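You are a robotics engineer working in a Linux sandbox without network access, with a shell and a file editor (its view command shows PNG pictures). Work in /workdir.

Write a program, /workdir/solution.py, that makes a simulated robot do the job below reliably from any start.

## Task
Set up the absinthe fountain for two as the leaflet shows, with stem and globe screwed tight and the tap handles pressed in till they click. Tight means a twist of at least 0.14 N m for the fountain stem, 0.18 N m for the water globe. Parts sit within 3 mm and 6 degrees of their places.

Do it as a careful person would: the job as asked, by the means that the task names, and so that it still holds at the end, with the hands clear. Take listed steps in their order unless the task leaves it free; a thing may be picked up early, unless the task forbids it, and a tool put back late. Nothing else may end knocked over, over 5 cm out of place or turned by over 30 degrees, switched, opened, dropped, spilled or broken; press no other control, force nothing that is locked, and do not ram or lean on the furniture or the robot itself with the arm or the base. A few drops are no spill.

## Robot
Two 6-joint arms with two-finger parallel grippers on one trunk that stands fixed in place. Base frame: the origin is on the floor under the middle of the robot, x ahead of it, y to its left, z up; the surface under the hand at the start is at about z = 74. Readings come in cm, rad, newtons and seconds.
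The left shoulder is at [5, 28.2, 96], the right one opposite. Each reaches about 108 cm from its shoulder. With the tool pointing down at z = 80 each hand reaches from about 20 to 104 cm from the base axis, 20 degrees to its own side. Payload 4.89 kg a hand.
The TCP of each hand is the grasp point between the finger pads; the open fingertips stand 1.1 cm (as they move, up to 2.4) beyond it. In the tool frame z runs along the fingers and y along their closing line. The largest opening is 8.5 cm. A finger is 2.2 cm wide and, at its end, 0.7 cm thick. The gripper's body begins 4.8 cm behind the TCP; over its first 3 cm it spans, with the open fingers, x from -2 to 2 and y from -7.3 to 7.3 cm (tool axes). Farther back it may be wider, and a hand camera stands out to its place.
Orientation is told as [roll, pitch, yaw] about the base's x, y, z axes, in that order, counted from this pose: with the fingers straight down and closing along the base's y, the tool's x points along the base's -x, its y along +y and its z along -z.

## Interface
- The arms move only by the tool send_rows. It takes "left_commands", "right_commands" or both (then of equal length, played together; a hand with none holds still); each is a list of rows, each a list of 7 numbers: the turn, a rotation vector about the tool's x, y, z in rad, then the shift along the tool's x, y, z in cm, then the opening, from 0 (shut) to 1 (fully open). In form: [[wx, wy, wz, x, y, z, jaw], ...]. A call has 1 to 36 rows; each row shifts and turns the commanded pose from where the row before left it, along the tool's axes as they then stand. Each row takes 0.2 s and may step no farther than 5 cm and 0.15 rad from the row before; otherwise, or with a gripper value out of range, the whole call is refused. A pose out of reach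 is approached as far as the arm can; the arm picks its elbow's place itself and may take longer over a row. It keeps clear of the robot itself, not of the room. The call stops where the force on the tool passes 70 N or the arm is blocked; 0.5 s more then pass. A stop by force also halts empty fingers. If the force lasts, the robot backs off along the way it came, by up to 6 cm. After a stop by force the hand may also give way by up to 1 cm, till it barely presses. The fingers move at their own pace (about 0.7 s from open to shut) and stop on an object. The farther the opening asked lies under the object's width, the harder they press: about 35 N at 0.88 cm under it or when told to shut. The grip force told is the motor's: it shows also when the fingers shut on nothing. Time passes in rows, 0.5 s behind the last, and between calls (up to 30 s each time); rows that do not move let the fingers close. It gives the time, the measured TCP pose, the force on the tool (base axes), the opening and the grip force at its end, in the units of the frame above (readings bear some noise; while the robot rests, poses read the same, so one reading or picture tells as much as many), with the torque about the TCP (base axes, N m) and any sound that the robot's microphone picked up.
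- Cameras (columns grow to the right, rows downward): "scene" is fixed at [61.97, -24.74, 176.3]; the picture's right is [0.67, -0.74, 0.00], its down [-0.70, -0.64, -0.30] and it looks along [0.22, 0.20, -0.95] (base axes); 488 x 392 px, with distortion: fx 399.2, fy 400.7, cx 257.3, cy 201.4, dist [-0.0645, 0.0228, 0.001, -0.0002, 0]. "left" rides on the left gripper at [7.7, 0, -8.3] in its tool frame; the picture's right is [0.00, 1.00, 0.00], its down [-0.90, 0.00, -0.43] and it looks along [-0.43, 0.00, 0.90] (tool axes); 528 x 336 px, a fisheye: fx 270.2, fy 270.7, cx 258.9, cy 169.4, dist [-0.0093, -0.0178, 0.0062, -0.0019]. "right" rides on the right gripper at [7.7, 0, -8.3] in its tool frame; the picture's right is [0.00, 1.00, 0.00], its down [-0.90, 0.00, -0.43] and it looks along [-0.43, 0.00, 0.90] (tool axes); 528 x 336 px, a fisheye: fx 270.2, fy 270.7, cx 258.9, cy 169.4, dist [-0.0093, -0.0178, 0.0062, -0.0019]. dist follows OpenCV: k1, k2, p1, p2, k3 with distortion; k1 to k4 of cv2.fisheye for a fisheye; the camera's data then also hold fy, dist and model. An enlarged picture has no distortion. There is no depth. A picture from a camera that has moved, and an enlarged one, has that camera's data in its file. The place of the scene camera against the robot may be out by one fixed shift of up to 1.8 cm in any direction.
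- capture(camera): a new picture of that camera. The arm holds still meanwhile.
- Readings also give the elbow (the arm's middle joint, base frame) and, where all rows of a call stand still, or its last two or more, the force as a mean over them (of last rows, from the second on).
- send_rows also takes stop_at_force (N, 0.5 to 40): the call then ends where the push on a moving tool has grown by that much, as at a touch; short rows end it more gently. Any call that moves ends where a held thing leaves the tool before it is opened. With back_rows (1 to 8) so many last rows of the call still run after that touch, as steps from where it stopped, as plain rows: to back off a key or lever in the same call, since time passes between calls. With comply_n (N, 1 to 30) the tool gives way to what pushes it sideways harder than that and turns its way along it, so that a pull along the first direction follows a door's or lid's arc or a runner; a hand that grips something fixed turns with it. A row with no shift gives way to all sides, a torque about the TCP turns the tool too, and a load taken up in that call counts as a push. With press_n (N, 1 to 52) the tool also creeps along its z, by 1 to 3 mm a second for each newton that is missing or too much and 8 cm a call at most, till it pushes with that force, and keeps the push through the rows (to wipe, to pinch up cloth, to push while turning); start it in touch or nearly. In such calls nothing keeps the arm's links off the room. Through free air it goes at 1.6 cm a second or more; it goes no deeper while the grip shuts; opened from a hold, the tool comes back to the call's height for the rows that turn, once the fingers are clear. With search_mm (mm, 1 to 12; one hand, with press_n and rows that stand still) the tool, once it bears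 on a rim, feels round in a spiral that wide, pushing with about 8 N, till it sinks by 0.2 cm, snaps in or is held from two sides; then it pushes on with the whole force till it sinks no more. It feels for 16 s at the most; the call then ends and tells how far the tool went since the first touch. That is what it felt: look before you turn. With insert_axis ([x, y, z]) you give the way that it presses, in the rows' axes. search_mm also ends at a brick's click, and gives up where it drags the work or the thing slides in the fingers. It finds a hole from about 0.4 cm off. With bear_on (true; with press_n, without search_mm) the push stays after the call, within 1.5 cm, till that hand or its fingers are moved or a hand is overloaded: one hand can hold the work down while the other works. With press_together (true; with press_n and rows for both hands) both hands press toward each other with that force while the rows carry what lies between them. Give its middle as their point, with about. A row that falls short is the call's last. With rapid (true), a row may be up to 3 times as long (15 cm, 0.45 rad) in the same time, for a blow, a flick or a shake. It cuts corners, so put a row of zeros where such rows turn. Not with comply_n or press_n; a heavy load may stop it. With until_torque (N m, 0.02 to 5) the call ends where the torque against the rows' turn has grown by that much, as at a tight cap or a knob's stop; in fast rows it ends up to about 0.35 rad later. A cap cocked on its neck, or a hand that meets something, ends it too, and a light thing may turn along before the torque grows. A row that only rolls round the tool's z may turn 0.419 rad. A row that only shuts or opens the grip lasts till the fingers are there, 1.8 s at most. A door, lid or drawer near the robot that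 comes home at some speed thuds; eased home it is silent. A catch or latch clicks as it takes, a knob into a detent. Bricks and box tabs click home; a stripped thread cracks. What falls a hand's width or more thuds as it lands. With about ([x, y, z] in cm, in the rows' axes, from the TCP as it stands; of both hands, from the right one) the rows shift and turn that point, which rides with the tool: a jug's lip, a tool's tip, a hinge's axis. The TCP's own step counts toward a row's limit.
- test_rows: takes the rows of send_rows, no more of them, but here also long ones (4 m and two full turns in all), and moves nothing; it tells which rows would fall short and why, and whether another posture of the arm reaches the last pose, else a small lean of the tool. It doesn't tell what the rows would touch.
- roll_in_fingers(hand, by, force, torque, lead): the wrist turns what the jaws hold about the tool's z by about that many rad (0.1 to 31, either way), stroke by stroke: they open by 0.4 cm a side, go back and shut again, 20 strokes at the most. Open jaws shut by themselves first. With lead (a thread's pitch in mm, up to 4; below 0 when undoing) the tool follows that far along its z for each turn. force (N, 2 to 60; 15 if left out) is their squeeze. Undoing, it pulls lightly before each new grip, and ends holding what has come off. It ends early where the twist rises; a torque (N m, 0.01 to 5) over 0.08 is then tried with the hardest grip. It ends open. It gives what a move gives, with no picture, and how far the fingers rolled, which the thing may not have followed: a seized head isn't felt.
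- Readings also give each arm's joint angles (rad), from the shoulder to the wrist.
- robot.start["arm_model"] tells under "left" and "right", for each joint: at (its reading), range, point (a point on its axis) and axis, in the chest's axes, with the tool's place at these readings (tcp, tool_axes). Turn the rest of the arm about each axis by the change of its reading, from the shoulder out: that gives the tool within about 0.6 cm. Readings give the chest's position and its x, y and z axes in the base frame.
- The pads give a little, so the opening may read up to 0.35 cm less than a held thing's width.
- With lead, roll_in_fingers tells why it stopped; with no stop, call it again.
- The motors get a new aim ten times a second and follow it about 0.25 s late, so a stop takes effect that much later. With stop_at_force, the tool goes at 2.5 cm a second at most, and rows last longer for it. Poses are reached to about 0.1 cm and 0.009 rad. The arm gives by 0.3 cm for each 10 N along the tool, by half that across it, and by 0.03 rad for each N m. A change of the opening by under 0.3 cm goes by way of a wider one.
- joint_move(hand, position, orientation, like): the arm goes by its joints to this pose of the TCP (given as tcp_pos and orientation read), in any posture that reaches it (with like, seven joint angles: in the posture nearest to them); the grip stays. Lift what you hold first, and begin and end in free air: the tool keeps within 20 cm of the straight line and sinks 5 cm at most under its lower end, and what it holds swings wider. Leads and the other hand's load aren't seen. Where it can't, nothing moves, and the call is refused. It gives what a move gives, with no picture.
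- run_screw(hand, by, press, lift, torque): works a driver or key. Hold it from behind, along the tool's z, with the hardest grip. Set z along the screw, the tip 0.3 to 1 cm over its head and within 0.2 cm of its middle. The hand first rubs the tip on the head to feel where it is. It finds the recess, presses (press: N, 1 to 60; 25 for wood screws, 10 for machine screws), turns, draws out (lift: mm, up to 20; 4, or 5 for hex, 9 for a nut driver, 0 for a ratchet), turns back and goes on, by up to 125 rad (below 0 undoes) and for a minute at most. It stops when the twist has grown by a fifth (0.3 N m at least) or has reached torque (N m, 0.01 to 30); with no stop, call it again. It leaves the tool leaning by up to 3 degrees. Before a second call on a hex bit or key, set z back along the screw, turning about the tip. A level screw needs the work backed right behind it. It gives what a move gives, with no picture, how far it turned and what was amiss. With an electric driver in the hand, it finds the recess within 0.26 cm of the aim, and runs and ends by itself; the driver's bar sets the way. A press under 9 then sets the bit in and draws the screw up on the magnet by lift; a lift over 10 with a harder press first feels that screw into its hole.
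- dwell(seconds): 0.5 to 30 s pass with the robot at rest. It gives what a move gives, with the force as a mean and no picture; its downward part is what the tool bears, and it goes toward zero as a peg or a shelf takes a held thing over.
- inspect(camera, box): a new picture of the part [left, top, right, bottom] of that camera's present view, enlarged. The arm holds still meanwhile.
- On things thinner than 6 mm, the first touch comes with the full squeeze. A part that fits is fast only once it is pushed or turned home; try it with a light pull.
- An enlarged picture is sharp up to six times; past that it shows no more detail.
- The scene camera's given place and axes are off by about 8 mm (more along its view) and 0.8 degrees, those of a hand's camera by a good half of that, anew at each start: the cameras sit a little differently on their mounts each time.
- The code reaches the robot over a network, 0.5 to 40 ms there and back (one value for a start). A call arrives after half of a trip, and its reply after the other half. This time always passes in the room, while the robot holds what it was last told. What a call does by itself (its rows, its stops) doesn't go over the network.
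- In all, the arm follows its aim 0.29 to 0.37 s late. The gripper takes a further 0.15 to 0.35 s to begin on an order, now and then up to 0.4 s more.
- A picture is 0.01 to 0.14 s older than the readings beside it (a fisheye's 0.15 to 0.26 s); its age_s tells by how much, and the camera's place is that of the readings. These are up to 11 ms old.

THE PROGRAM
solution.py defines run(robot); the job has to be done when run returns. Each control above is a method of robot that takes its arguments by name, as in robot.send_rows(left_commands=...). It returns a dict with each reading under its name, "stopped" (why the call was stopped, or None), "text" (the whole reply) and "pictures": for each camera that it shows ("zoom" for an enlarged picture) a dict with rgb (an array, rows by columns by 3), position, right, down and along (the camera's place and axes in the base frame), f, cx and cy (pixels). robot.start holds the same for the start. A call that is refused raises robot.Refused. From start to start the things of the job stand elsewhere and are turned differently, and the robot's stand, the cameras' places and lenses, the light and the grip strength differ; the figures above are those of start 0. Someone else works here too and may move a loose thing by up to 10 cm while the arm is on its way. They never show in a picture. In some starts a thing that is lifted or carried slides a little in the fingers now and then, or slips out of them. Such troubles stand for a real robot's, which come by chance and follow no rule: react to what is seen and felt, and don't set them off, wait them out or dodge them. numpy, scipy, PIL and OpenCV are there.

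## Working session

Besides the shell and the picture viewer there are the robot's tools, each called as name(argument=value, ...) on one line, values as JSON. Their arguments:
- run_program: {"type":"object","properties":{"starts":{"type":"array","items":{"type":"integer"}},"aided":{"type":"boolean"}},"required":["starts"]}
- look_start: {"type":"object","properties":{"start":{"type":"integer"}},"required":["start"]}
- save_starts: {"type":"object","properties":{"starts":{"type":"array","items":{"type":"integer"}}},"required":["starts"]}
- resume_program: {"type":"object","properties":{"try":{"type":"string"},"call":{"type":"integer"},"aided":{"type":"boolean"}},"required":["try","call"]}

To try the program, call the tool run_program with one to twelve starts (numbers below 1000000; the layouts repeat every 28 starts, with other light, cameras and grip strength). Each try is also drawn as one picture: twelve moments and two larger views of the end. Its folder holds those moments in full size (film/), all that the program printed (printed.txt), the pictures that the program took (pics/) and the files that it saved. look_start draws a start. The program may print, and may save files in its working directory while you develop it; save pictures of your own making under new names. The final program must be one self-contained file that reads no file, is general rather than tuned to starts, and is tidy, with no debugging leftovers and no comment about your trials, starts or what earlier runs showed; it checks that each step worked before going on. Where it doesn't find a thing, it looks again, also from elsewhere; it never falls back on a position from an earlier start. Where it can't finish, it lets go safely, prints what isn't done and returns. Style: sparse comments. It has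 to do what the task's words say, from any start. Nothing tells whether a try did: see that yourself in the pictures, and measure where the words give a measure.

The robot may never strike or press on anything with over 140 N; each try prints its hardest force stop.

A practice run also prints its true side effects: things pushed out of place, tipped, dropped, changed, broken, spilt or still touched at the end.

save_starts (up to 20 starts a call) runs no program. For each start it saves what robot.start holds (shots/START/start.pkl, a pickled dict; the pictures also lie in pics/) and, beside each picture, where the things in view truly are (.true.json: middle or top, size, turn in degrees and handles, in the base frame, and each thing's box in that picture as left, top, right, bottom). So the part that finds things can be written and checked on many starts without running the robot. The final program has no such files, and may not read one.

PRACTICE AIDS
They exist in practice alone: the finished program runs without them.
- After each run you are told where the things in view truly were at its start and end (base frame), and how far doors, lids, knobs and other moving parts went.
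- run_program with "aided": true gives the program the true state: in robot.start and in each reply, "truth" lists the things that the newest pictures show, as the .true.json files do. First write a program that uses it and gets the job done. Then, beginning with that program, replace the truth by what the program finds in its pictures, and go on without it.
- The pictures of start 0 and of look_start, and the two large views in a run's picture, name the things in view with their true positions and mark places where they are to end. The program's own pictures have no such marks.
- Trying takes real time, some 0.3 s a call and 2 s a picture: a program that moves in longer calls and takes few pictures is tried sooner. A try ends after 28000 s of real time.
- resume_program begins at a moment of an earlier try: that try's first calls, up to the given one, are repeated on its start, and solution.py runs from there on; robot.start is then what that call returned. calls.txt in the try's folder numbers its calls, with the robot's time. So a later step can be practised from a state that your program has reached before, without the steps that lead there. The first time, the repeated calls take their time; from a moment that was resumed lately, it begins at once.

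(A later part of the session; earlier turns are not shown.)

```bash
cd /workdir; cat src/g_vision.py src/h_survey.py
```

```text
# ---------------------------------------------------------------- finding things and measuring their poses

def find_table(views):
    origin, side = vec(-30, -120), 240
    grid = np.dstack([*(np.indices((side, side)) + origin[:, None, None]), np.full((side, side), TABLE_Z)])
    blue, seen = np.zeros((2, side, side))
    for view in views:
        at, shows = view.pixels(view.project(grid))
        shows &= (grid - view.T[:3, 3]) @ view.T[:3, 2] > 5
        seen += shows
        blue += shows & view.layer(table_blue).ravel()[at]
    votes = np.where(blue > 0.3 * seen, 1, -0.3 * (seen > 0)).astype(np.float32)
    best = -np.inf, None
    for yaw in np.radians(np.arange(-130, 50)):
        R, c = rot_z(yaw)[:2, :2], vec(side, side) / 2
        M = np.c_[R[::-1, ::-1], c - R[::-1, ::-1] @ c]
        upright = cv2.warpAffine(votes, M, (side, side), flags=cv2.INTER_LINEAR | cv2.WARP_INVERSE_MAP)
        score = cv2.GaussianBlur(cv2.blur(upright, tuple(int(n) + 1 for n in TABLE_SIZE[::-1])), (0, 0), 1)
        if score.max() > best[0]:
            p = R @ (np.unravel_index(score.argmax(), score.shape) - c) + c + origin
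            best = score.max(), pose((*p, TABLE_Z), rot_z(yaw))
    return best[1] if best[0] > 0.35 else None


def resting(shape, tilt=(0, 0, 0), z=TABLE_Z):
    """The shape tilted and set down at height z, with its middle over the origin."""
    R = rot(tilt)
    return pose((*-(R @ shape.middle)[:2], z - (shape.skin @ R[2]).min()), R)


def sketch(shape, key):
    if key not in shape.sketches:
        azimuth, rise = key % 24 * math.pi / 12, (key // 24 - 5.5) * math.pi / 12
        P, D = shape.edges(shape.middle + 45 * (math.cos(rise) * heading(azimuth) + math.sin(rise) * UP))
        P, D = (P, D) if len(P) else (shape.middle[None], UP[None])
        pick = np.linspace(0, len(P) - 1, 56).astype(int)
        shape.sketches[key] = np.stack([P[pick], P[pick] + 0.1 * D[pick]]).reshape(-1, 3).astype(np.float32)
    return shape.sketches[key]


def edge_score(views, shape, R, p, slop):
    """How well the pictures' edges agree with the shape at each of many poses."""
    total, count = np.zeros(len(p)), np.full(len(p), 30.0)
    for view in views:
        eye = np.einsum("nji,nj->ni", R, view.T[:3, 3] - p) - shape.middle
        rise = np.clip(np.arcsin(unit(eye)[:, 2]) * 12 / math.pi + 6, 0, 11).astype(int)
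        keys, which = np.unique(np.round(np.arctan2(eye[:, 1], eye[:, 0]) * 12 / math.pi).astype(int) % 24 + 24 * rise,
                                return_inverse=True)
        sketches = np.array([sketch(shape, k) for k in keys])
        maps = view.layer(edge_maps, int(np.clip(round(slop * view.scale(p.mean(0))), 1, 12)))
        for k in range(0, len(p), 1500):
            part, C = slice(k, k + 1500), view.T[:3, :3]
            Q = sketches[which[part]] @ (R[part].transpose(0, 2, 1) @ C) + ((p[part] - view.T[:3, 3]) @ C)[:, None]
            uv, ahead = np.split(view.lens(Q), 2, 1)
            at, shows = view.pixels(uv)
            across = np.round(np.arctan2((uv - ahead)[..., 0], (ahead - uv)[..., 1]) * 8 / math.pi).astype(int) % 8
            total[part] += (maps[at, across] * shows).sum(1)
            count[part] += shows.sum(1)
    return total / count / 70


def covered(views, P, slop):
    """Whether hardly any picture shows bare table through the points."""
    through, seen = np.zeros((2, len(P)), int)
    for view in views:
        at, shows = view.pixels(view.project(P))
        through += shows & view.layer(bare_table, 1 + int(slop * view.scale(P.mean(0))))[at]
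        seen += shows
    return through <= 0.15 * seen


def well_seen(world, views, P):
    """Whether some picture shows the points steeply enough and with the table behind them."""
    seen = np.zeros(len(P), bool)
    for view in views:
        eye = view.T[:3, 3]
        behind = eye + (P - eye) * (eye[2] - TABLE_Z) / np.maximum(eye[2] - P[:, 2:], 0.1)
        seen |= view.pixels(view.project(P))[1] & (world.from_rim(behind) > 1.5) & (unit(eye - P)[:, 2] > 0.55)
    return seen


def candidates(world, views, kind, rest, cells, step, count, yaws=None):
    """The likeliest poses of a shape that rests over one of the cells, with their scores."""
    shape = SHAPES[kind]
    skin = apply(rest, shape.skin)
    upright = abs(rest[2, 2]) > 0.999
    reach = np.hypot(skin[:, 0], skin[:, 1]).max()
    if yaws is None:
        span = 2 * math.pi / (max(shape.turns, 1) if upright else 1)
        yaws = [0.0] if upright and not shape.turns else np.arange(0, span, min(1.2 * step / reach, 0.4))
    outer = skin[spread(skin, 12)]
    probes, slop = (apply(rest, shape.core), 0.8 + step / 2) if shape.core else (outer, 0.4 * step)
    anchors = cells + UP * min(apply(rest, shape.middle)[2], skin[:, 2].min() + 2.5)
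    cells = cells[covered(views, anchors, 1.5 if shape.core else step) & well_seen(world, views, anchors)]
    turns = np.array([rot_z(a) for a in yaws])
    cell, turn = (a.ravel() for a in np.indices((len(cells), len(yaws))))
    misses = np.zeros(len(cell))
    for k, point in enumerate(probes):
        if len(cell):
            misses = misses + ~covered(views, cells[cell] + (turns @ point)[turn], slop)
            keep = misses <= 0.15 * k + 0.5
            cell, turn, misses = cell[keep], turn[keep], misses[keep]
    if len(cell):
        P = cells[cell][:, None] + (np.vstack([outer, apply(rest, shape.middle)]) @ turns.transpose(0, 2, 1))[turn]
        gap = world.distance(P.reshape(-1, 3), np.full(P.size // 3, 0.1), floor=False).reshape(len(P), -1)
        keep = (gap.min(1) > -0.1 - step / 2) & (world.from_rim(P).min(1) > -3)
        cell, turn = cell[keep], turn[keep]
    if not len(cell):
        return []
    p, R = cells[cell], turns[turn]
    origin, R = p + R @ rest[:3, 3], R @ rest[:3, :3]
    score = edge_score(views, shape, R, origin, 0.6 * step)
    found = []
    while len(found) < count and score.max() > 0.1:
        k = score.argmax()
        found.append((score[k], pose(origin[k], R[k])))
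        alike = np.einsum("nij,ij->n", R, R[k]) > (1 if shape.turns < 2 and len(yaws) > 1 else -9)
        score[(np.linalg.norm(p - p[k], axis=1) < 0.4 * reach + 2 * step) & alike] = 0
    return found


def spread(P, count):
    """The numbers of some points that lie far apart."""
    chosen, far = [], np.linalg.norm(P - P.mean(0), axis=1)
    for _ in range(count):
        chosen.append(far.argmax())
        gap = np.linalg.norm(P - P[chosen[-1]], axis=1)
        far = np.minimum(far, gap) if len(chosen) > 1 else gap
    return chosen


def table_cells(world, step, centre=None, reach=0.0):
    """A grid over the part of the table that is not behind the leaflet."""
    P = apply(world.table, np.mgrid[-35:35:step, -53:53:step, 0:1].reshape(3, -1).T) * [1, 1, 0]
    keep = world.from_rim(P) > 0.5
    if centre is not None:
        keep &= np.linalg.norm(P[:, :2] - centre[:2], axis=1) < reach
    for leaflet in world.all("leaflet"):
        Q = apply(inv(leaflet.T), P)
        keep &= (Q[:, 1] < -0.5) | (np.abs(Q[:, 0]) > 22 + 0.15 * Q[:, 1])
    return P[keep]


def outline(world, view, thing):
    """The thing's edge points that this picture shows, in the thing's frame."""
    eye = view.T[:3, 3]
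    step = max(0.5 * thing.shape.step, 3 / view.scale(thing.middle()))
    P, D = thing.shape.edges(apply(inv(thing.T), eye), step)
    W = apply(thing.T, P)
    shows = view.pixels(view.project(W), np.linalg.norm(W - eye, axis=1))[1] & ((W - eye) @ view.T[:3, 2] > 1)
    P, D, W = P[shows], D[shows], W[shows]
    way = unit(eye - thing.middle())
    for blocker in world.things:
        ahead = (blocker.middle() - thing.middle()) @ way
        aside = norm(blocker.middle() - thing.middle() - max(ahead, 0) * way)
        if blocker is not thing and aside < blocker.shape.radius + thing.shape.radius and len(W):
            ways = np.arange(max(0.25, ahead - blocker.shape.radius - thing.shape.radius),
                             ahead + blocker.shape.radius + thing.shape.radius, 0.25 + 0.03 * blocker.shape.radius)
            probes = (W[:, None] + unit(eye - W)[:, None] * ways[:, None]).reshape(-1, 3)
            shows = (blocker.distance(probes, 0.05).reshape(len(W), -1) > 0).all(1)
            P, D, W = P[shows], D[shows], W[shows]
    return P, D


def match_edges(view, P, D, width):
    """For edge points: the way to the picture's edge in cm, how sure that is, and its gradient by the point."""
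    Q = (P - view.T[:3, 3]) @ view.T[:3, :3]
    uv = view.lens(Q)
    J = np.stack([view.lens(Q + 0.01 * e) - uv for e in np.eye(3)], -1) / 0.01
    t = np.einsum("nij,nj->ni", J, D @ view.T[:3, :3])
    scale = view.scale(P.mean(0))
    facing = np.linalg.norm(t, axis=1) > 0.15 * scale
    t = unit(t + 1e-9)
    n = t[:, ::-1] * [1, -1]
    sigma = max(width * scale, 1.0)
    blur = 0.8 * 2 ** int(np.clip(math.log2(sigma / 2.2), 0, 3))
    half = math.ceil(2.5 * sigma / blur) + 2
    offsets, sides = np.arange(-half, half + 1) * blur, vec(-2, 0, 2) * blur
    at = uv[:, None, None] + t[:, None, None] * sides[:, None, None] + n[:, None, None] * offsets[:, None]
    at = at.reshape(len(P), -1, 2).astype(np.float32)
    L = cv2.remap(view.layer(smooth, blur), at, None, cv2.INTER_LINEAR, borderMode=cv2.BORDER_REPLICATE)
    L = L.reshape(len(P), 3, -1, 3)
    across = np.linalg.norm((L[:, :, 2:] - L[:, :, :-2]).mean(1), axis=-1) / 3.46
    lengthwise = np.linalg.norm(L[:, 2, 1:-1] - L[:, 0, 1:-1], axis=-1) / 6.93
    a, b, c = across[:, :-2], across[:, 1:-1], across[:, 2:]
    d = offsets[2:-2] + blur * 0.5 * (a - c) / np.minimum(a - 2 * b + c, -1e-6)
    clear = np.maximum(b - 1.5 * lengthwise[:, 1:-1] - 0.006, 0) * ((b >= a) & (b >= c))
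    clear = clear / (clear + 0.025)
    k = np.arange(len(P)), (clear * np.exp(-0.5 * np.minimum((d / sigma) ** 2, 50))).argmax(1)
    sure = clear[k] * facing * view.pixels(uv, np.linalg.norm(Q, axis=1))[1]
    return np.where(sure > 0, d[k], 0) / scale, sure, np.einsum("ni,nij->nj", n, J) / scale, Q, sigma / scale


def narrowing(widest, finest=0.035):
    return [*np.geomspace(widest, finest, 2 + int(2.2 * math.log(widest / finest))), finest]


def edge_terms(view, thing, edges, width):
    """Weighted misses of a thing's edges, with their gradients by the camera's and the thing's small moves."""
    P = apply(thing.T, edges[0])
    miss, sure, g, Q, width = match_edges(view, P, edges[1] @ thing.T[:3, :3].T, width)
    noise = math.hypot(0.6 * width, 0.0015 * norm(thing.middle() - view.T[:3, 3]))
    weight = np.sqrt(sure / (1 + (miss / (1.2 * width)) ** 2) * min(1, 30 / len(P)))[:, None] / noise
    support = (sure * np.exp(-0.5 * (miss / (1.5 * width)) ** 2)).sum()
    return weight[:, 0] * miss, -weight * np.c_[g, np.cross(Q, g)], weight * (g @ view.T[:3, :3].T), P, support


def fit(world, views, thing, freedom, widest, frame=None):
    """Moves the thing onto its edges. freedom: how far it may shift and turn along and about the frame's axes.
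    Returns the share of its edges that the pictures bear out."""
    frame = pose(thing.middle()) if frame is None else frame
    start, x, share = thing.T, np.zeros(6), 0.0
    for k, width in enumerate(narrowing(widest)):
        if k in (0, 3):
            seen = [(view, edges) for view in views for edges in [outline(world, view, thing)] if len(edges[0]) > 5]
        A = np.diag(1 / np.square(freedom))
        b, support, count = -A @ x, 0.0, 10
        for view, edges in seen:
            miss, _, g, P, borne = edge_terms(view, thing, edges, width)
            J = np.c_[g @ frame[:3, :3], np.cross(P - frame[:3, 3], g) @ frame[:3, :3]]
            A, b, support, count = A + J.T @ J, b + J.T @ miss, support + borne, count + len(P)
        x, share = x + np.linalg.solve(A, b), support / count
        thing.T = frame @ pose(x[:3], rot(x[3:])) @ inv(frame) @ start
    return share


FLAT = vec(3, 3, 0.02, 0.002, 0.002, 0.5)


def calibrate(world, views, things, widest):
    """Fits the hand cameras' mounts, the scene camera's pose and the things' places to each other."""
    cameras = sorted({view.camera for view in views})
    spans = [vec(1.5, 1.5, 1.5, 0.02, 0.02, 0.02) if c == "scene" else vec(0.6, 0.6, 0.8, 0.012, 0.012, 0.012)
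             for c in cameras]
    freedom = np.concatenate(spans + [FLAT] * len(things))
    x, starts = np.zeros(len(freedom)), [thing.T for thing in things]
    for k, view in enumerate(next(v for v in views if v.camera == c) for c in cameras):
        D = inv(view.told) @ view.T if view.tool is None else inv(MOUNT) @ world.arms[view.camera].mount
        x[6 * k:6 * k + 6] = *D[:3, 3], *rotvec(D[:3, :3])
    for k, width in enumerate(np.repeat(narrowing(widest), 2)):
        if k in (0, 6):
            seen = [(view, j, edges) for view in views for j, thing in enumerate(things)
                    for edges in [outline(world, view, thing)] if len(edges[0]) > 5]
        A = np.diag(1 / freedom ** 2)
        b = -A @ x
        for view, j, edges in seen:
            miss, by_camera, g, P, _ = edge_terms(view, things[j], edges, width)
            J = np.c_[by_camera, g, np.cross(P - things[j].T[:3, 3], g)]
            columns = np.r_[6 * cameras.index(view.camera) + np.arange(6), 6 * (len(cameras) + j) + np.arange(6)]
            A[np.ix_(columns, columns)] += J.T @ J
            b[columns] += J.T @ miss
        x = x + np.linalg.solve(A, b)
        moves = [pose(part[:3], rot(part[3:])) for part in x.reshape(-1, 6)]
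        for view in views:
            D = moves[cameras.index(view.camera)]
            if view.tool is None:
                view.T = view.told @ D
            else:
                world.arms[view.camera].mount = MOUNT @ D
                view.T = view.tool @ MOUNT @ D
        for thing, T, D in zip(things, starts, moves[len(cameras):]):
            thing.T = pose(T[:3, 3] + D[:3, 3], D[:3, :3] @ T[:3, :3])


# ---------------------------------------------------------------- looking round

RAISED = TABLE_Z + 1.2
# The grid step for a search, and the tilts (degrees) and heights at which a thing can rest.
RESTS = {
    "board": (1, [(0, TABLE_Z)]),
    "drying block": (0.7, [(0, TABLE_Z)]),
    "basket": (0.5, [(0, TABLE_Z)]),
    "lid": (0.5, [(0, TABLE_Z)]),
    "stem": (0.5, [(0, RAISED), (0, TABLE_Z)]),
    "glass": (0.5, [(0, TABLE_Z)]),
    "spoon": (0.6, [(0, RAISED)]),
    "spoon rest": (0.7, [(0, TABLE_Z)]),
    "bar": (0.5, [(0, TABLE_Z)]),
    "globe": (1, [(0, TABLE_Z), (0, RAISED), (54, TABLE_Z), (71, TABLE_Z)]),
    "sugar": (0.4, [(0, TABLE_Z)]),
    "handle": (0.4, [(0, TABLE_Z)]),
}
PAIRS = ("glass", "spoon", "sugar", "handle")
LYING = vec(3, 3, 0.15, 0.1, 0.1, 0.5)


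def home(hand):
    return pose((44, 26 * side_of(hand), 112), TOOL_DOWN)


def go_home(rig, hands=HANDS):
    for hand in sorted(hands, key=lambda hand: rig.arms[hand].T[0, 3]):
        if norm(rig.arms[hand].T[:3, 3] - home(hand)[:3, 3]) > 1:
            rig.travel(hand, home(hand))


def sweep(rig, x, y):
    """Both hands go to mirrored places high over the table and take a picture."""
    ways = {}
    for hand, arm in rig.arms.items():
        ways[hand] = between(arm.aim, pose((x, y * side_of(hand), 111), TOOL_DOWN), 3.5, 0.1)
    rig.follow(ways, still=3)
    return [rig.capture(hand) for hand in HANDS]


def freedom_of(thing):
    return FLAT if tilt_of(thing.T) < 0.2 else LYING


def find(world, views, kind, step, rests, count, centre=None, reach=0.0, yaws=None):
    """Likely things of a kind with how well they match, the best first."""
    shape, cells = SHAPES[kind], table_cells(world, step, centre, reach)
    rough = [c for tilt, z in rests
             for c in candidates(world, views, kind, resting(shape, (0, rad(tilt), 0), z), cells, step, count, yaws)]
    found = []
    for score, T in sorted(rough, key=lambda c: -c[0])[:count + len(rests) - 1]:
        thing = Thing(kind, T)
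        found.append((0.65 * fit(world, views, thing, freedom_of(thing), 0.6 * step) + 0.35 * score, thing))
    return sorted(found, key=lambda f: -f[0])


def survey(rig):
    world = rig.world
    rig.follow({hand: between(arm.aim, pose((*arm.T[:2, 3], 111), TOOL_DOWN), 3, 0.1) for hand, arm in rig.arms.items()}, 0)
    views = sweep(rig, 64, 15) + sweep(rig, 84, 24) + sweep(rig, 44, 22)
    world.table = find_table(views + [rig.capture("scene")])
    yaws = yaw_of(world.table) + np.radians(np.arange(-125, -54, 5))
    world.things.append(find(world, views, "leaflet", 2, [(0, TABLE_Z)], 2, yaws=yaws)[0][1])
    base = find(world, views, "base", 1.2, [(0, TABLE_Z)], 2)[0][1]
    world.things.append(base)
    calibrate(world, views, [base], 0.8)
    world.floor = TABLE_Z + 20
    wide, close = [], []
    for hand in HANDS:
        poses, q = world.viewpoints(hand, base.middle(), (30, 35, 40), [base], rolls=(-50, 0, 50))
        order = np.argsort(np.abs(q - rig.arms[hand].joints()).max(1))
        order = order[np.abs(q[order, 5]) < 2]
        poses, q = poses[order], q[order]
        for n, k in enumerate(sorted(spread(poses[:, :3, :3].reshape(-1, 9), 4), key=lambda k: q[k, 5])):
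            rig.travel(hand, poses[k])
            close.append(rig.zoom(hand, base.skin()))
            if n in (0, 3):
                wide.append(rig.capture(hand))
        rig.travel(hand, home(hand))
    views += wide
    calibrate(world, views + close, [base], 0.6)
    world.floor = TABLE_Z
    for kind, (step, rests) in RESTS.items():
        wanted = 2 if kind in PAIRS else 1
        for _, thing in find(world, views, kind, step, rests, wanted + 2):
            if len(world.all(kind)) < wanted and all(norm(thing.middle() - t.middle()) > 2 for t in world.all(kind)):
                world.things.append(thing)
```

```bash
cd /workdir; cat src/i_plan.py src/j_hands.py src/k_job.py
```

```text
# ---------------------------------------------------------------- choosing grips

class Hold:
    """Where the pads take a thing: the contact's place and width, and how far past it the pads end."""

    def __init__(self, z, width, reach, x=0.0, azimuths=(0,), pitches=(0, 12, *range(22, 87, 8)), squeeze=1.0,
                 play=1.0, liked=35, merit=0.0, from_below=False):
        self.point, self.width = vec(x, 0, z), width
        self.shut, self.open = max(width - squeeze, 0), min(width + 2 * play, FULL_OPENING)
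        tip = fingertip(width)
        pad = np.mgrid[-1.1:1.1:23j, 0:0:1j, tip - 3.75:tip:76j].reshape(3, -1).T
        self.grips = []
        for azimuth, pitch, roll in itertools.product(azimuths, pitches, (0, math.pi)):
            R = tool_axes(rad(azimuth), rad(pitch), roll)
            height = pad @ R[2] * (-1 if from_below else 1)
            contact = pad[np.abs(height - height.min() - reach) < 0.05].mean(0)
            self.grips.append((self, pose(self.point - R @ contact, R), merit - 0.02 * abs(pitch - liked)))


HOLDS = {
    "stem": [Hold(13.2, 2.3, 1.6, play=1.3)],
    "bar": [Hold(1.25, 3.6, 1.0, azimuths=range(-36, 37, 18), play=0.8)],
    "handle": [Hold(3.1, 0.48, 0.85, play=0.9, merit=0.5), Hold(3.1, 2.54, 0.85, azimuths=(90,), play=0.7)],
    "globe": [Hold(12.6, 5.8, 1.0, pitches=range(14, 105, 8), play=1.35),
              Hold(0.85, 3.2, 0.9, pitches=range(94, 150, 9), from_below=True, liked=110, merit=-3)],
    "basket": [Hold(3.5, 5.8, 0.75, squeeze=0.6, liked=20)],
    "lid": [Hold(3.15, 1.8, 0.95, squeeze=0.7, play=0.8, liked=25)],
    "glass": [Hold(10.2, 5.7, 1.3, squeeze=0.6, play=1.4, liked=50)],
    "spoon": [Hold(0.1, 0.95, 0.8, x=2.4, azimuths=(0, 180), play=0.7, merit=0.3),
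              Hold(0.1, 3.4, 0.8, x=-6.3, play=0.6)],
    "sugar": [Hold(0.95, 1.6, 0.7, squeeze=0.5, play=0.7)],
}
# Heights over a part's place: where it starts to enter, and where it is let go.
ENTRY = {"stem": HUB_STUD, "bar": STEM_STUD, "handle": PIN, "globe": STEM_STUD - BAR_Z, "basket": BASKET_DEPTH,
         "lid": LID_PLUG}
RELEASE = {"basket": 0.45, "spoon": 0.08, "sugar": 0.08}
LIFT, HOVER = 2.5, 1.5
TWIST = {"stem": 0.14, "globe": 0.18}
TURN = math.pi / 12


def alike(T, shape):
    """The poses in which the shape looks as it does at T."""
    count = shape.turns or 24
    return np.array([T @ pose(R=rot_z(2 * math.pi * k / count)) for k in range(count)])


def aligned(T, reference, shape):
    """Of the poses that look like T, the one nearest the reference."""
    a = yaw_of(inv(T) @ reference)
    return T @ pose(R=rot_z(a - wrap(a, 2 * math.pi / shape.turns) if shape.turns else a))


def clear_along(world, hand, poses, ways, opening, near, skip=()):
    """The least slack on straight ways that start at the poses; negative where the arm cannot follow."""
    T = np.repeat(poses[:, None], 5, 1)
    T[..., :3, 3] += np.reshape(ways, (-1, 1, 3)) * vec(0, 0.15, 0.35, 0.6, 1)[:, None]
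    q = joints_for(hand, T).reshape(len(poses), 5, 6)
    free = (joint_room(q).min(1) > 0.08) & (np.abs(np.diff(q, axis=1)).max((1, 2)) < 0.5)
    room = np.full(len(poses), -1.0)
    for k in np.array_split(np.flatnonzero(free), 1 + free.sum() // 120) if free.any() else ():
        room[k] = world.slack(hand, q[k].reshape(-1, 6), opening, skip, near=near).reshape(-1, 5).min(1)
    return room


class Stances:
    """For each hand, grip and pose of a thing: how good the arm's stance is, and its way out."""

    def __init__(self, world, thing, poses, rise):
        self.grips = [grip for hold in HOLDS[thing.kind] for grip in hold.grips]
        self.merits = np.array([[merit] for _, _, merit in self.grips])
        self.poses, self.tools = poses, np.array([poses @ G for _, G, _ in self.grips])
        self.score = np.full((2, *self.tools.shape[:2]), -np.inf)
        self.way_out = np.zeros((*self.score.shape, 3))
        actual, thing.T = thing.T, poses[0]
        near = world.touching(thing)
        for (h, hand), hold in itertools.product(enumerate(HANDS), HOLDS[thing.kind]):
            q = joints_for(hand, self.tools).reshape(*self.tools.shape[:2], 6)
            g, k = np.nonzero((joint_room(q) > 0.12) & np.array([[grip[0] is hold] for grip in self.grips]))
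            held = clear_along(world, hand, self.tools[g, k], rise * UP, hold.width, near, [thing])
            g, k, held = g[held > 0.4], k[held > 0.4], held[held > 0.4]
            back = -self.tools[g, k, :3, 2]
            ways = np.array([7 * back, 7 * unit(back + UP), 7 * unit(back * [1, 1, 0] + 0.25 * UP)])
            rooms = np.array([clear_along(world, hand, self.tools[g, k], way, hold.open, near) for way in ways])
            room = np.minimum(held, rooms.max(0))
            ease = np.minimum(room, 2) + 2 * np.minimum(joint_room(q[g, k]), 0.55)
            self.score[h, g, k] = np.where(room > 0.4, ease, -np.inf)
            self.way_out[h, g, k] = ways[rooms.argmax(0), np.arange(len(g))]
        thing.T = actual

    def arcs(self):
        """For a round thing: over how many turns, clockwise from each, the grip stays good."""
        good = np.isfinite(self.score)
        return np.cumprod([np.roll(good, n, -1) for n in range(1, 10)], 0).sum(0) * good


class Plan:
    """One grip, with the thing's pose in the tool frame; final: it ends at the thing's place."""

    def __init__(self, thing, start, end, total, final):
        h, g, k = np.unravel_index(total.argmax(), total.shape)
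        j = start.score[h, g].argmax()
        self.thing, self.hand, self.hold, self.final = thing, HANDS[h], start.grips[g][0], final
        self.start, self.way_in, self.grip = start.poses[j], start.way_out[h, g, j], inv(start.grips[g][1])
        self.goal, self.way_out, self.arc = end.poses[k], end.way_out[h, g, k], end.arcs()[h, g, k] * TURN


def free_spots(world, thing, count):
    """Places on the table with room round them, between the arms and near the thing."""
    cells = table_cells(world, 3) + TABLE_Z * UP
    others = [t for t in world.standing() if t is not thing]
    gap = world.distance(cells + UP, np.full(len(cells), 15.0), others, floor=False)
    gap = np.minimum(gap, world.from_rim(cells)) - np.ptp(thing.shape.box[:, 0]) / 2
    merit = np.minimum(gap, 6) - 0.08 * np.linalg.norm(cells[:, :2] - (62, 0), axis=1)
    merit = np.where(gap > 1.5, merit - 0.03 * np.linalg.norm(cells - thing.middle(), axis=1), -np.inf)
    for _ in range(count):
        if np.isfinite(merit.max()):
            spot = cells[merit.argmax()]
            merit[np.linalg.norm(cells - spot, axis=1) < 13] = -np.inf
            yield spot


def plan_aside(world, thing, start, onward):
    """A grip that stands the thing on a free spot, where one of the onward grips can take it."""
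    taking = start.score.max(-1, keepdims=True) + start.merits
    count = len(start.poses)
    for spot in free_spots(world, thing, 4):
        for first in range(24 // count):
            end = Stances(world, thing, alike(pose(spot, rot_z(first * TURN)), thing.shape), LIFT)
            total = taking + end.score + (end.score + onward).max()
            if np.isfinite(total.max()):
                return Plan(thing, start, end, total, False)
    return plan_nearer(world, thing, start) if tilt_of(thing.T) > 0.3 else None


def plan_nearer(world, thing, start):
    """A grip that lays a lying thing down as it is, but on a free spot and with its top toward the hand."""
    h, g, j = np.unravel_index((start.score + start.merits).argmax(), start.score.shape)
    for spot in free_spots(world, thing, 4):
        for lean in (1.3, -1.3, 2.0, -2.0, math.pi):
            way = spot - arm_foot(HANDS[h])
            turn = math.atan2(way[1], way[0]) + lean - math.atan2(thing.T[1, 2], thing.T[0, 2])
            T = shifted(turned(start.poses[j], turn * UP, thing.middle()), (spot - thing.middle()) * [1, 1, 0])
            end = Stances(world, thing, T[None], LIFT)
            if np.isfinite(end.score[h, g, 0]):
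                return Plan(thing, start, end, np.arange(end.score.size).reshape(end.score.shape)
                            == np.ravel_multi_index((h, g, 0), end.score.shape), False)
    return None


def plan_move(world, thing, goal):
    """A grip that takes the thing to its goal, or else to a spot from which another grip does."""
    start = Stances(world, thing, alike(thing.T, thing.shape), LIFT)
    if not np.isfinite(start.score.max()):
        raise Trouble(f"no hand can get at the {thing.kind}")
    goal = shifted(goal, RELEASE.get(thing.kind, 0) * UP)
    end = Stances(world, thing, alike(goal, thing.shape), ENTRY.get(thing.kind, 0) + HOVER)
    placing = end.score + end.merits
    if thing.kind in TWIST:
        placing = np.where((end.arcs() >= 3) & (end.merits > -2), placing + 0.45 * end.arcs(), -np.inf)
    total = start.score.max(-1, keepdims=True) + placing
    if np.isfinite(total.max()):
        return Plan(thing, start, end, total, True)
    plan = plan_aside(world, thing, start, placing.max(-1, keepdims=True)) if np.isfinite(placing.max()) else None
    if plan is None:
        raise Trouble(f"no grip takes the {thing.kind} to its place")
    return plan


# ---------------------------------------------------------------- taking, placing and fastening

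IN_FINGERS = vec(0.4, 0.06, 0.4, 0.025, 0.12, 0.025)
STANDING = vec(0.15, 0.15, 0.06, 0.004, 0.004, 0.02)
CLEAR = 0.25


def drop_of(T, shape):
    return apply(T, shape.middle)


def take(rig, plan):
    world, hand, thing, hold = rig.world, plan.hand, plan.thing, plan.hold
    arm = rig.arms[hand]
    arm.opening = hold.open
    grasp = plan.start @ inv(plan.grip)
    rig.travel(hand, shifted(grasp, plan.way_in))
    expected = thing.T
    if fit(world, [rig.zoom(hand, thing.skin())], thing, freedom_of(thing), 0.35) < CLEAR:
        thing.T = expected
        raise Lost(thing, "is no longer where it was seen")
    planned, grasp = grasp, aligned(thing.T, plan.start, thing.shape) @ inv(plan.grip)
    if norm(grasp[:3, 3] - planned[:3, 3]) > 1:
        raise Trouble(f"the {thing.kind} has been shifted")
    contact = apply(plan.grip, hold.point)
    for share, speed in ((0.5, 2.0), (0, 0.5)):
        goal = shifted(grasp, share * plan.way_in)
        stopped = rig.line(hand, goal, speed, stop_at_force=4) if share else rig.shift(hand, -0.5 * plan.way_in, speed, stop_at_force=4)
        if stopped:
            rig.line(hand, shifted(grasp, plan.way_in))
            raise Lost(thing, "or something near it was in the fingers' way")
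        rig.settle(hand, contact, apply(goal, contact), 0.1)
    close_on(rig, plan)
    rig.shift(hand, LIFT * UP, 0.5)


def close_on(rig, plan):
    arm, thing, hold = rig.arms[plan.hand], plan.thing, plan.hold
    rig.jaws(plan.hand, hold.shut)
    if not -0.4 < arm.width - hold.width < 0.35:
        let_go(rig, plan, plan.way_in)
        raise Lost(thing, "was not between the fingers")
    grip = inv(arm.T) @ thing.T
    contact = apply(inv(arm.T) @ aligned(thing.T, arm.T @ plan.grip, thing.shape), hold.point)
    arm.load, arm.grip, arm.held_width = thing, shifted(grip, vec(0, -contact[1], 0)), arm.width


def let_go(rig, plan, way):
    arm = rig.arms[plan.hand]
    arm.load = None
    rig.jaws(plan.hand, plan.hold.open)
    rig.shift(plan.hand, way, 1.2)


def watch(rig, hand, target, skip):
    """Takes a hand to where its camera sees a point from the side of the other hand's camera."""
    world, worker = rig.world, rig.arms[other(hand)]
    world.arms_apart = 7
    poses, q = world.viewpoints(hand, target, (24, 32, 42, 54, 68), skip, range(4, 90, 12))
    world.arms_apart = 1.5
    sight = target - (poses @ MOUNT)[:, :3, 3]
    far = np.linalg.norm(sight, axis=1)
    across = np.linalg.norm(np.cross(unit(sight), unit(target - (worker.T @ MOUNT)[:3, 3])), axis=1)
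    cost = far / 30 - 2.5 * across + 2 * np.abs(sight[:, 2] / far + 0.35) + 0.3 * np.abs(q - rig.arms[hand].joints()).max(1)
    for k in np.argsort(cost)[:4]:
        if world.route(hand, poses[k], rig.arms[hand].opening) is not None:
            return rig.travel(hand, poses[k])
    raise Trouble("there is no place to watch from")


def pictures_of(rig, points):
    return [rig.zoom(hand, points) for hand in HANDS]


def measure_load(rig, hand, support):
    """Finds how the held thing sits in the fingers, and where the thing under it stands."""
    world, arm = rig.world, rig.arms[hand]
    thing = arm.load
    below = [] if support is None else support.skin()
    below = [p for p in below if norm(p - thing.middle()) < thing.shape.radius + 7]
    views = pictures_of(rig, np.vstack([thing.skin(), *below]))
    share = fit(world, views, thing, IN_FINGERS, 0.3, arm.T)
    if share < CLEAR:
        raise Trouble(f"the {thing.kind} does not show as it should in the fingers")
    arm.grip = inv(arm.T) @ thing.T
    if support is not None:
        fit(world, views, support, STANDING, 0.15)


def hold_over(rig, hand, goal, height):
    arm = rig.arms[hand]
    thing = arm.load
    T = shifted(aligned(goal, thing.T, thing.shape), height * UP)
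    tool = T @ inv(arm.grip)
    if rig.line(hand, shifted(tool, arm.aim[:3, 3] - arm.T[:3, 3]), 0.5, stop_at_force=5):
        raise Trouble(f"the {thing.kind} met something over its place")
    point = vec(0, 0, 0) if thing.kind in ENTRY else thing.shape.middle
    rig.settle(hand, apply(arm.grip, point), apply(T, point), 0.05)


def lower(rig, hand, depth, force, step=0.1):
    count = max(1, math.ceil(depth / step))
    aim = rig.arms[hand].aim
    return rig.follow({hand: [shifted(aim, -UP * depth * k / count) for k in range(1, count + 1)]}, stop_at_force=force)


def height_over(thing, goal):
    return thing.T[2, 3] - goal[2, 3]


def put(rig, plan, place):
    hand, thing = plan.hand, plan.thing
    arm = rig.arms[hand]
    entry = ENTRY.get(thing.kind, 0)
    goal = aligned(place.goal(), plan.goal, thing.shape)
    rig.travel(hand, shifted(goal @ inv(plan.grip), (entry + HOVER) * UP))
    watch(rig, other(hand), goal[:3, 3] + (entry + 1) * UP, [place.on.thing])
    for _ in range(2):
        measure_load(rig, hand, place.on.thing)
        hold_over(rig, hand, place.goal(), entry + 0.5)
    goal = place.goal()
    if thing.kind in RELEASE:
        lower(rig, hand, height_over(thing, goal) - RELEASE[thing.kind], 2.5, 0.15 if entry else 0.07)
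    else:
        lower(rig, hand, height_over(thing, goal) + 0.3, 3, 0.15 if entry > 2 else 0.08)
    left = height_over(thing, goal)
    if left > {"stem": 0.85, "globe": 0.8, "handle": 1.0, "basket": 1.0}.get(thing.kind, 0.3):
        rig.shift(hand, (entry + HOVER - left) * UP, 0.5)
        raise Trouble(f"the {thing.kind} did not go in")
    if thing.kind in TWIST:
        go_home(rig, [other(hand)])
        screw(rig, plan, place)
    if thing.kind == "handle":
        press(rig, plan, place)
    let_go(rig, plan, plan.way_out)


def set_aside(rig, plan):
    hand, thing = plan.hand, plan.thing
    rig.travel(hand, shifted(plan.goal @ inv(plan.grip), LIFT * UP))
    watch(rig, other(hand), thing.middle(), [])
    measure_load(rig, hand, None)
    hold_over(rig, hand, plan.goal, 0.6)
    lower(rig, hand, 1.2, 2.5)
    let_go(rig, plan, plan.way_out)


def twist_on(arm, axis):
    """The torque about an upright axis that the hand meets, in N m."""
    return arm.torque[2] + np.cross(arm.T[:3, 3] - axis, arm.force)[2] / 100


def screw(rig, plan, place):
    hand, thing = plan.hand, plan.thing
    arm = rig.arms[hand]
    contact = apply(plan.grip, plan.hold.point)
    for stroke in range(30):
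        axis = apply(arm.T, contact)
        first = arm.aim
        angles = plan.arc * eased(plan.arc, 0.07, 0.03)
        way = [shifted(turned(first, -a * UP, axis), -0.02 * a * UP) for a in angles]
        stopped = rig.follow({hand: way}, until_torque=0.12)
        if stopped:
            for _ in range(30):
                rig.follow({hand: [turned(arm.aim, -0.015 * UP, axis)]}, still=4)
                if twist_on(arm, axis) > 1.7 * TWIST[thing.kind]:
                    return
        turn = yaw_of(first @ inv(arm.aim))
        arm.load = None
        rig.jaws(hand, plan.hold.open)
        rig.follow({hand: [turned(arm.aim, a * UP, axis) for a in turn * eased(turn, 0.14, 0.05)]})
        rig.settle(hand, contact, vec(*axis[:2], apply(arm.T, contact)[2]), 0.08)
        close_on(rig, plan)
    raise Trouble(f"the {thing.kind} does not get tight")


def press(rig, plan, place):
    hand, thing = plan.hand, plan.thing
    for force in (6, 12, 18, 24, 32):
        axis = (-rig.arms[hand].T[2, :3]).tolist()
        rig.follow({hand: []}, still=8, press_n=force, insert_axis=axis)
        rig.arms[hand].aim = rig.arms[hand].T
        if "click" in rig.reply["text"]:
            break
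    rig.shift(hand, 0.05 * UP)


# ---------------------------------------------------------------- the job

class Place:
    """Where the leaflet puts a part: its pose in the base's frame, and the place that it rests on."""

    def __init__(self, kind, on, x, y, z, yaw=0.0):
        self.kind, self.on, self.local, self.thing = kind, on, pose((x, y, z), rot_z(yaw)), None

    def drawn(self):
        return self.thing.T if self.on is None else self.on.drawn() @ inv(self.on.local) @ self.local

    def goal(self):
        drawn, support = self.drawn(), self.on.thing
        carried = aligned(support.T, self.on.drawn(), support.shape) @ inv(self.on.local) @ self.local
        if self.kind == "handle":
            return carried
        return shifted(drawn, (carried[:3, 3] - drawn[:3, 3]) * (1 if self.kind in ENTRY else vec(0.5, 0.5, 1)))

    def miss(self):
        """How far the part is from its place: cm and degrees."""
        shape, goal = self.thing.shape, self.goal()
        T = aligned(self.thing.T, goal, shape)
        return norm(apply(T, shape.middle) - apply(goal, shape.middle)), math.degrees(norm(rotvec((inv(T) @ goal)[:3, :3])))


def leaflet_places(base):
    root = Place("base", None, 0, 0, 0)
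    root.thing = base
    stem = Place("stem", root, 0, 0, HUB_Z)
    bar = Place("bar", stem, 0, 0, HUB_Z + STEM_Z)
    top = HUB_Z + STEM_Z + BAR_Z
    handles = [Place("handle", bar, end * SOCKET_X, 0, top - PIN) for end in (1, -1)]
    globe = Place("globe", stem, 0, 0, top)
    basket = Place("basket", globe, 0, 0, top + GLOBE_Z - BASKET_DEPTH)
    lid = Place("lid", basket, 0, 0, basket.local[2, 3] + BASKET_Z - LID_PLUG)
    ends = sorted((COASTER_X, -COASTER_X), key=lambda x: -apply(base.T, (x, 0, 0))[0])
    rim = COASTER_Z + GLASS_Z
    glasses = [Place("glass", root, x, 0, COASTER_Z) for x in ends]
    spoons = [Place("spoon", on, x, -SPOON_OFFSET, rim, -math.pi / 2) for on, x in zip(glasses, ends)]
    sugars = [Place("sugar", on, x, 0, rim + SPOON_Z) for on, x in zip(spoons, ends)]
    return [stem, bar, *handles, globe, basket, lid, *glasses, *spoons, *sugars]


def loose_part(world, place):
    parts = [t for t in world.all(place.kind) if not t.placed]
    return min(parts, key=lambda t: norm(t.middle() - place.drawn()[:3, 3]), default=None)


def install(rig, place):
    world = rig.world
    thing = loose_part(world, place)
    for _ in range(3):
        plan = plan_move(world, thing, place.goal())
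        take(rig, plan)
        if plan.final:
            break
        set_aside(rig, plan)
        go_home(rig)
    place.thing = thing
    put(rig, plan, place)
    thing.placed = True
    thing.T = aligned(place.goal(), thing.T, thing.shape)
    views = pictures_of(rig, thing.skin())
    fit(world, views, thing, vec(0.3, 0.3, 0.3, 0.03, 0.03, 0.1), 0.25)
    go_home(rig)
```

```bash
cd /workdir; cat tools/ex4.py /tmp/explore.py tools/mk.sh tools/dev.py tools/pl1.py tools/truth.py; ls runs/011_start7; nproc; free -m
```

```text
import pickle, time, json, traceback, os
def f2(a,n=2): return np.round(np.array(a,float),n).tolist()
TAG=['']; NPIC=[0]; VERB=[1]
KIND={'fountain base':'base','fountain stem':'stem','tap crossbar':'bar','tap handle':'handle','water globe':'globe','ice basket':'basket','fountain lid':'lid','absinthe glass':'glass','slotted spoon':'spoon','sugar cube':'sugar','peg board':'board','drying block':'drying block','spoon rest':'spoon rest','leaflet':'leaflet'}
DBG=open('dbg.txt','w',buffering=1); SPY=[]
def dbg(*a): print(f'[{SPY[0].n} {SPY[0].t:.0f}s]',*a,file=DBG)
class Spy:
    def __init__(s,robot): s.robot=robot; s.start=robot.start; s.truth=robot.start.get('truth',[]); s.n=0; s.t=0; SPY[:]=[s]
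    def __getattr__(s,name):
        f=getattr(s.robot,name)
        def call(**kw):
            r=f(**kw); s.n+=1; s.t=r.get('time',s.t)
            if 'truth' in r and name in('capture','inspect'): s.truth=r['truth']
            if name not in('capture','inspect'):
                hands=[h for h in HANDS if h+'_commands' in kw] or [kw.get('hand','left')]; h=hands[0]
                opts={k:(f2(v) if isinstance(v,list) else v) for k,v in kw.items() if 'commands' not in k}
                extra=[l for l in r['text'].split('\n') if l and not l.startswith(('left','right','time','chest','truth','- ','Truth'))]
                dbg('  .',h[0],len(kw.get(h+'_commands',[])),opts or '',f2(r[h+'_tcp_pos']),'F',f2(r.get(h+'_mean force',r[h+'_ft_force']),1),'T',f2(r[h+'_ft_torque']),'w',r[h+'_gripper_width'],r[h+'_gripper_force'],r['stopped'] or '',' '.join(extra)[:260])
            return r
        return call
_view=Rig.view
def _logview(rig,camera,picture):
    v=_view(rig,camera,picture)
    if picture is not rig.robot.start['pictures'][camera]:
        pic={k:x for k,x in picture.items()}
        with open('log.pk','ab') as f:
            pickle.dump(dict(tag=TAG[0],cam=camera,pic=pic,tool=v.tool,opening=v.opening,others=v.others,truth=rig.robot.truth,T=v.T,call=rig.robot.n,
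                table=rig.world.table,things=[(t.kind,t.T) for t in rig.world.things]),f)
        v.index=NPIC[0]; NPIC[0]+=1
    return v
Rig.view=_logview
def terr(t):
    c=[u for u in SPY[0].truth if KIND.get(u['name'])==t.kind]
    if not c: return ''
    u=min(c,key=lambda u:norm(u['centre']-t.middle()))
    dy=math.degrees(wrap(yaw_of(t.T)-rad(u['yaw']),2*math.pi/t.shape.turns)) if t.shape.turns else 0
    return f"err {f2(t.middle()-u['centre'])} yaw {dy:.0f} tilt {math.degrees(tilt_of(t.T)):.1f}/{u['tilt']}"
_fit=fit
def fit(world,views,thing,freedom,widest,frame=None):
    T=thing.T; m=thing.middle(); s=_fit(world,views,thing,freedom,widest,frame)
    if len(views)<4: dbg('fit',thing.kind,[v.index for v in views],f'share {s:.2f} moved',f2(thing.middle()-m),f'{math.degrees(norm(rotvec((inv(T)@thing.T)[:3,:3]))):.1f}deg',terr(thing))
    return s
def traced(name):
    f=globals()[name]
    def g(*a,**k):
        P=[x for x in a if isinstance(x,Plan)]
        if P and name=='take':
            p=P[0]; G=inv(p.grip); dbg('PLAN',p.thing.kind,p.hand,f'pitch {math.degrees(math.acos(-G[2,2])):.0f}','flip' if G[2,0]>1e-3 else '',f'hold {HOLDS[p.thing.kind].index(p.hold)} arc {math.degrees(p.arc):.0f}',p.final,'at',f2(p.thing.middle(),1))
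        else: dbg('>',name)
        TAG[0]=name
        return f(*a,**k)
    globals()[name]=g
for _n in ('take','put','set_aside','screw','press','watch','let_go','survey'): traced(_n)
def run(robot):
    robot=Spy(robot); world=World(); rig=Rig(robot,world)
    survey(rig); rig.capture('scene')
    for t in world.things: dbg(t.kind,f2(t.middle(),1),terr(t))
    for place in leaflet_places(world.one('base')):
        try:
            install(rig,place); dbg('DONE',place.kind,f2(place.miss()),f'cpu {time.process_time():.0f}'); print('done',place.kind,f2(place.miss()))
        except Exception as e:
            dbg(traceback.format_exc()); print('fail',place.kind,repr(e)); rig.capture('scene'); return
#!/bin/bash
cd /workdir; cat src/*.py tools/ex4.py ${1:-/tmp/explore.py} > solution.py; python3 -m py_compile solution.py && python3 -m pyflakes solution.py 2>/dev/null | grep -v -e 'redefinition' -e 'imported but unused'; true
import pickle,sys,glob,json
from PIL import Image,ImageDraw
sys.path.insert(0,'/workdir/tools')
from mont import mont
for _f in sorted(glob.glob('/workdir/src/*.py')): exec(compile(open(_f).read(),_f,'exec'))
np.set_printoptions(precision=3,suppress=True,linewidth=160)
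def loadlog(run):
    L=pickle.load(open(f'/workdir/runs/{run}/log.pkl','rb'))
    return [View(e['pic'],e['cam'],e['tool']) for e in L]
def rectify(v,origin,ex,ey,xr,yr,res,grid=1.0):
    xs=np.arange(xr[0],xr[1],res); ys=np.arange(yr[1],yr[0],-res)
    P=np.array(origin)+xs[None,:,None]*np.array(ex)+ys[:,None,None]*np.array(ey)
    uv=v.project(P).astype(np.float32)
    im=Image.fromarray(cv2.remap(v.rgb,uv[...,0],uv[...,1],cv2.INTER_CUBIC))
    d=ImageDraw.Draw(im,'RGBA')
    if grid:
        for x in np.arange(math.ceil(xr[0]/grid)*grid,xr[1],grid):
            px=(x-xr[0])/res; d.line([px,0,px,im.height],fill=(255,0,255,70)); d.text((px+2,2),f'{x:g}',fill=(255,0,0))
        for y in np.arange(math.ceil(yr[0]/grid)*grid,yr[1],grid):
            py=(yr[1]-y)/res; d.line([0,py,im.width,py],fill=(255,0,255,70)); d.text((2,py-10),f'{y:g}',fill=(255,0,0))
    return im
def side(v,foot,xr,yr,res,grid=0.5):
    d=np.array(foot)-v.T[:3,3]; d[2]=0; d=unit(d)
    return rectify(v,foot,np.cross(d,UP),UP,xr,yr,res,grid)
import time
KIND={'fountain base':'base','fountain stem':'stem','tap crossbar':'bar','tap handle':'handle','water globe':'globe','ice basket':'basket','fountain lid':'lid','absinthe glass':'glass','slotted spoon':'spoon','sugar cube':'sugar','peg board':'board','drying block':'drying block','spoon rest':'spoon rest','leaflet':'leaflet'}
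def overlay(world,v,things=None,scale=1,flip=True,crop=None):
    im=Image.fromarray(v.rgb).resize((int(v.size[0]*scale),int(v.size[1]*scale)),Image.BICUBIC); d=ImageDraw.Draw(im)
    for t in (world.things if things is None else things):
        P,_=outline(world,v,t)
        for u in (v.project(apply(t.T,P))+0.5)*scale: d.rectangle([u[0]-.5,u[1]-.5,u[0]+.5,u[1]+.5],fill=(255,0,255))
    if crop is not None:
        uv=(v.project(apply(crop.T,crop.shape.skin))+.5)*scale; c=(uv.min(0)+uv.max(0))/2; h=0.62*np.ptp(uv,axis=0).max()
        im=im.crop([*(c-h),*(c+h)]).resize((400,400),Image.BICUBIC)
    return im.rotate(180) if flip and v.T[2,1]>0 else im
def err(s,t):
    from truth import things
    c=[u for u in things(s) if KIND[u['name']]==t.kind]
    if not c: return None
    u=min(c,key=lambda u:norm(u['centre']-t.middle()))
    dy=math.degrees(wrap(yaw_of(t.T)-rad(u['yaw']),2*math.pi/t.shape.turns)) if t.shape.turns else 0
    return np.r_[t.middle()-u['centre'],dy]
def loadpk(run):
    V=[]
    with open(glob.glob(f'/workdir/runs/{run}/log.pk')[0],'rb') as f:
        while True:
            try: e=pickle.load(f)
            except EOFError: break
            v=View(e['pic'],e['cam'],e['tool']); v.opening,v.others,v.T,v.e=e['opening'],[np.r_[o[0],o[1]][None] if isinstance(o,tuple) else o for o in e['others']],e['T'],e; V.append(v)
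    return V
def world_of(v):
    w=World(); w.table=v.e['table']; w.things=[Thing(k,T) for k,T in v.e['things']]; return w
def plain(v,tag=''):
    im=Image.fromarray(v.rgb); im=im.rotate(180) if v.T[2,1]>0 else im
    ImageDraw.Draw(im).text((3,3),str(tag),fill=(255,0,255)); return im
exec(open('/workdir/tools/dev.py').read())
from truth import things
def truth_world(s):
    st=pickle.load(open(f'/workdir/shots/{s}/start.pkl','rb'))
    class R: start=st
    w=World(); rig=Rig(R,w); V=[rig.view(c,st['pictures'][c]) for c in ('left','right','scene')]
    w.table=find_table(V)
    try:
        L=loadpk(f'010_start{s}' if s else '009_start0'); w.table=find_table(L[:7])
    except Exception: L=None
    for u in things(s):
        k=KIND[u['name']]; sh=SHAPES[k]; R_=rot_z(rad(u['yaw']))
        if k=='leaflet': continue
        if u['tilt']>20: R_=rot([0,rad(u['tilt']),0])
        w.things.append(Thing(k,pose(np.array(u['centre'])-R_@sh.middle,R_)))
    if L: keep,w.things=w.things,[]; w.things=keep+[find(w,L[:6],'leaflet',2,[(0,74)],2,yaws=yaw_of(w.table)+np.radians(np.arange(-125,-54,5)))[0][1]]
    else: w.things.append(Thing('leaflet',w.table@pose((11,-24,0),rot_z(rad(-88)))))
    for h,a in w.arms.items(): a.T=a.aim=home(h)
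    return w
if __name__=='__main__':
  for s in map(int,sys.argv[1:]):
    w=truth_world(s); B=w.one('base').T; line=f'{s} y{math.degrees(yaw_of(B)):.0f}:'
    z=HUB_Z+STEM_Z; g=z+BAR_Z; b=g+GLOBE_Z-BASKET_DEPTH; t0=time.process_time()
    steps=[('stem',(0,0,HUB_Z),0),('bar',(0,0,z),0),('handle',(6.5,0,g-PIN),0),('handle',(-6.5,0,g-PIN),0),('globe',(0,0,g),0),('basket',(0,0,b),0),('lid',(0,0,b+BASKET_Z-LID_PLUG),0)]
    steps+=[(k,(x,y,zz),a) for k,y,zz,a in (('glass',0,COASTER_Z,0),('spoon',-2.65,COASTER_Z+GLASS_Z,-math.pi/2),('sugar',0,COASTER_Z+GLASS_Z+.2,0)) for x in (9.7,-9.7)]
    for k,p,a in steps:
        goal=B@pose(p,rot_z(a)); c=[t for t in w.all(k) if not t.placed]
        if not c: line+=f' {k[:3]}?'; w.things.append(Thing(k,goal)); w.things[-1].placed=True; continue
        t=min(c,key=lambda t:norm(t.middle()-goal[:3,3])); line+=f' {k[:3]}:'
        for _ in range(2):
            try: P=plan_move(w,t,goal)
            except Trouble: line+='NONE'; break
            G=inv(P.grip); line+=f"{P.hand[0].upper()}{math.degrees(math.acos(-G[2,2])):.0f}{'f' if G[2,0]>1e-3 else ''}"+(f'h{HOLDS[k].index(P.hold)}' if len(HOLDS[k])>1 else '')+(f'a{math.degrees(P.arc):.0f}' if k in TWIST and P.final else '')
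            if P.final: break
            t.T=P.goal; line+='>'
        t.T=goal; t.placed=True
    print(line,f'{time.process_time()-t0:.0f}s',flush=True)
import json,sys,glob,pickle,os
def things(s):
    T=[]
    for c in ('scene','left','right'):
        for t in json.load(open(f'/workdir/shots/{s}/pics/000_{c}.true.json'))['things']:
            if not any(u['name']==t['name'] and u['centre']==t['centre'] for u in T): T.append(t)
    return T
if __name__=='__main__':
    S=[int(a) for a in sys.argv[1:]]
    names=sorted({t['name'] for s in S for t in things(s)})
    for n in names:
        print('==',n)
        for s in S:
            print(s,' | '.join(f"{t['centre']} {t['size']} y{t['yaw']:.0f} t{t['tilt']}" for t in things(s) if t['name']==n))
calls.txt
dbg.txt
film
film.png
log.pk
pics
printed.txt
solution.py
2
               total        used        free      shared  buff/cache   available
Mem:            3987         334        3573          13         298        3652
Swap:              0           0           0
```

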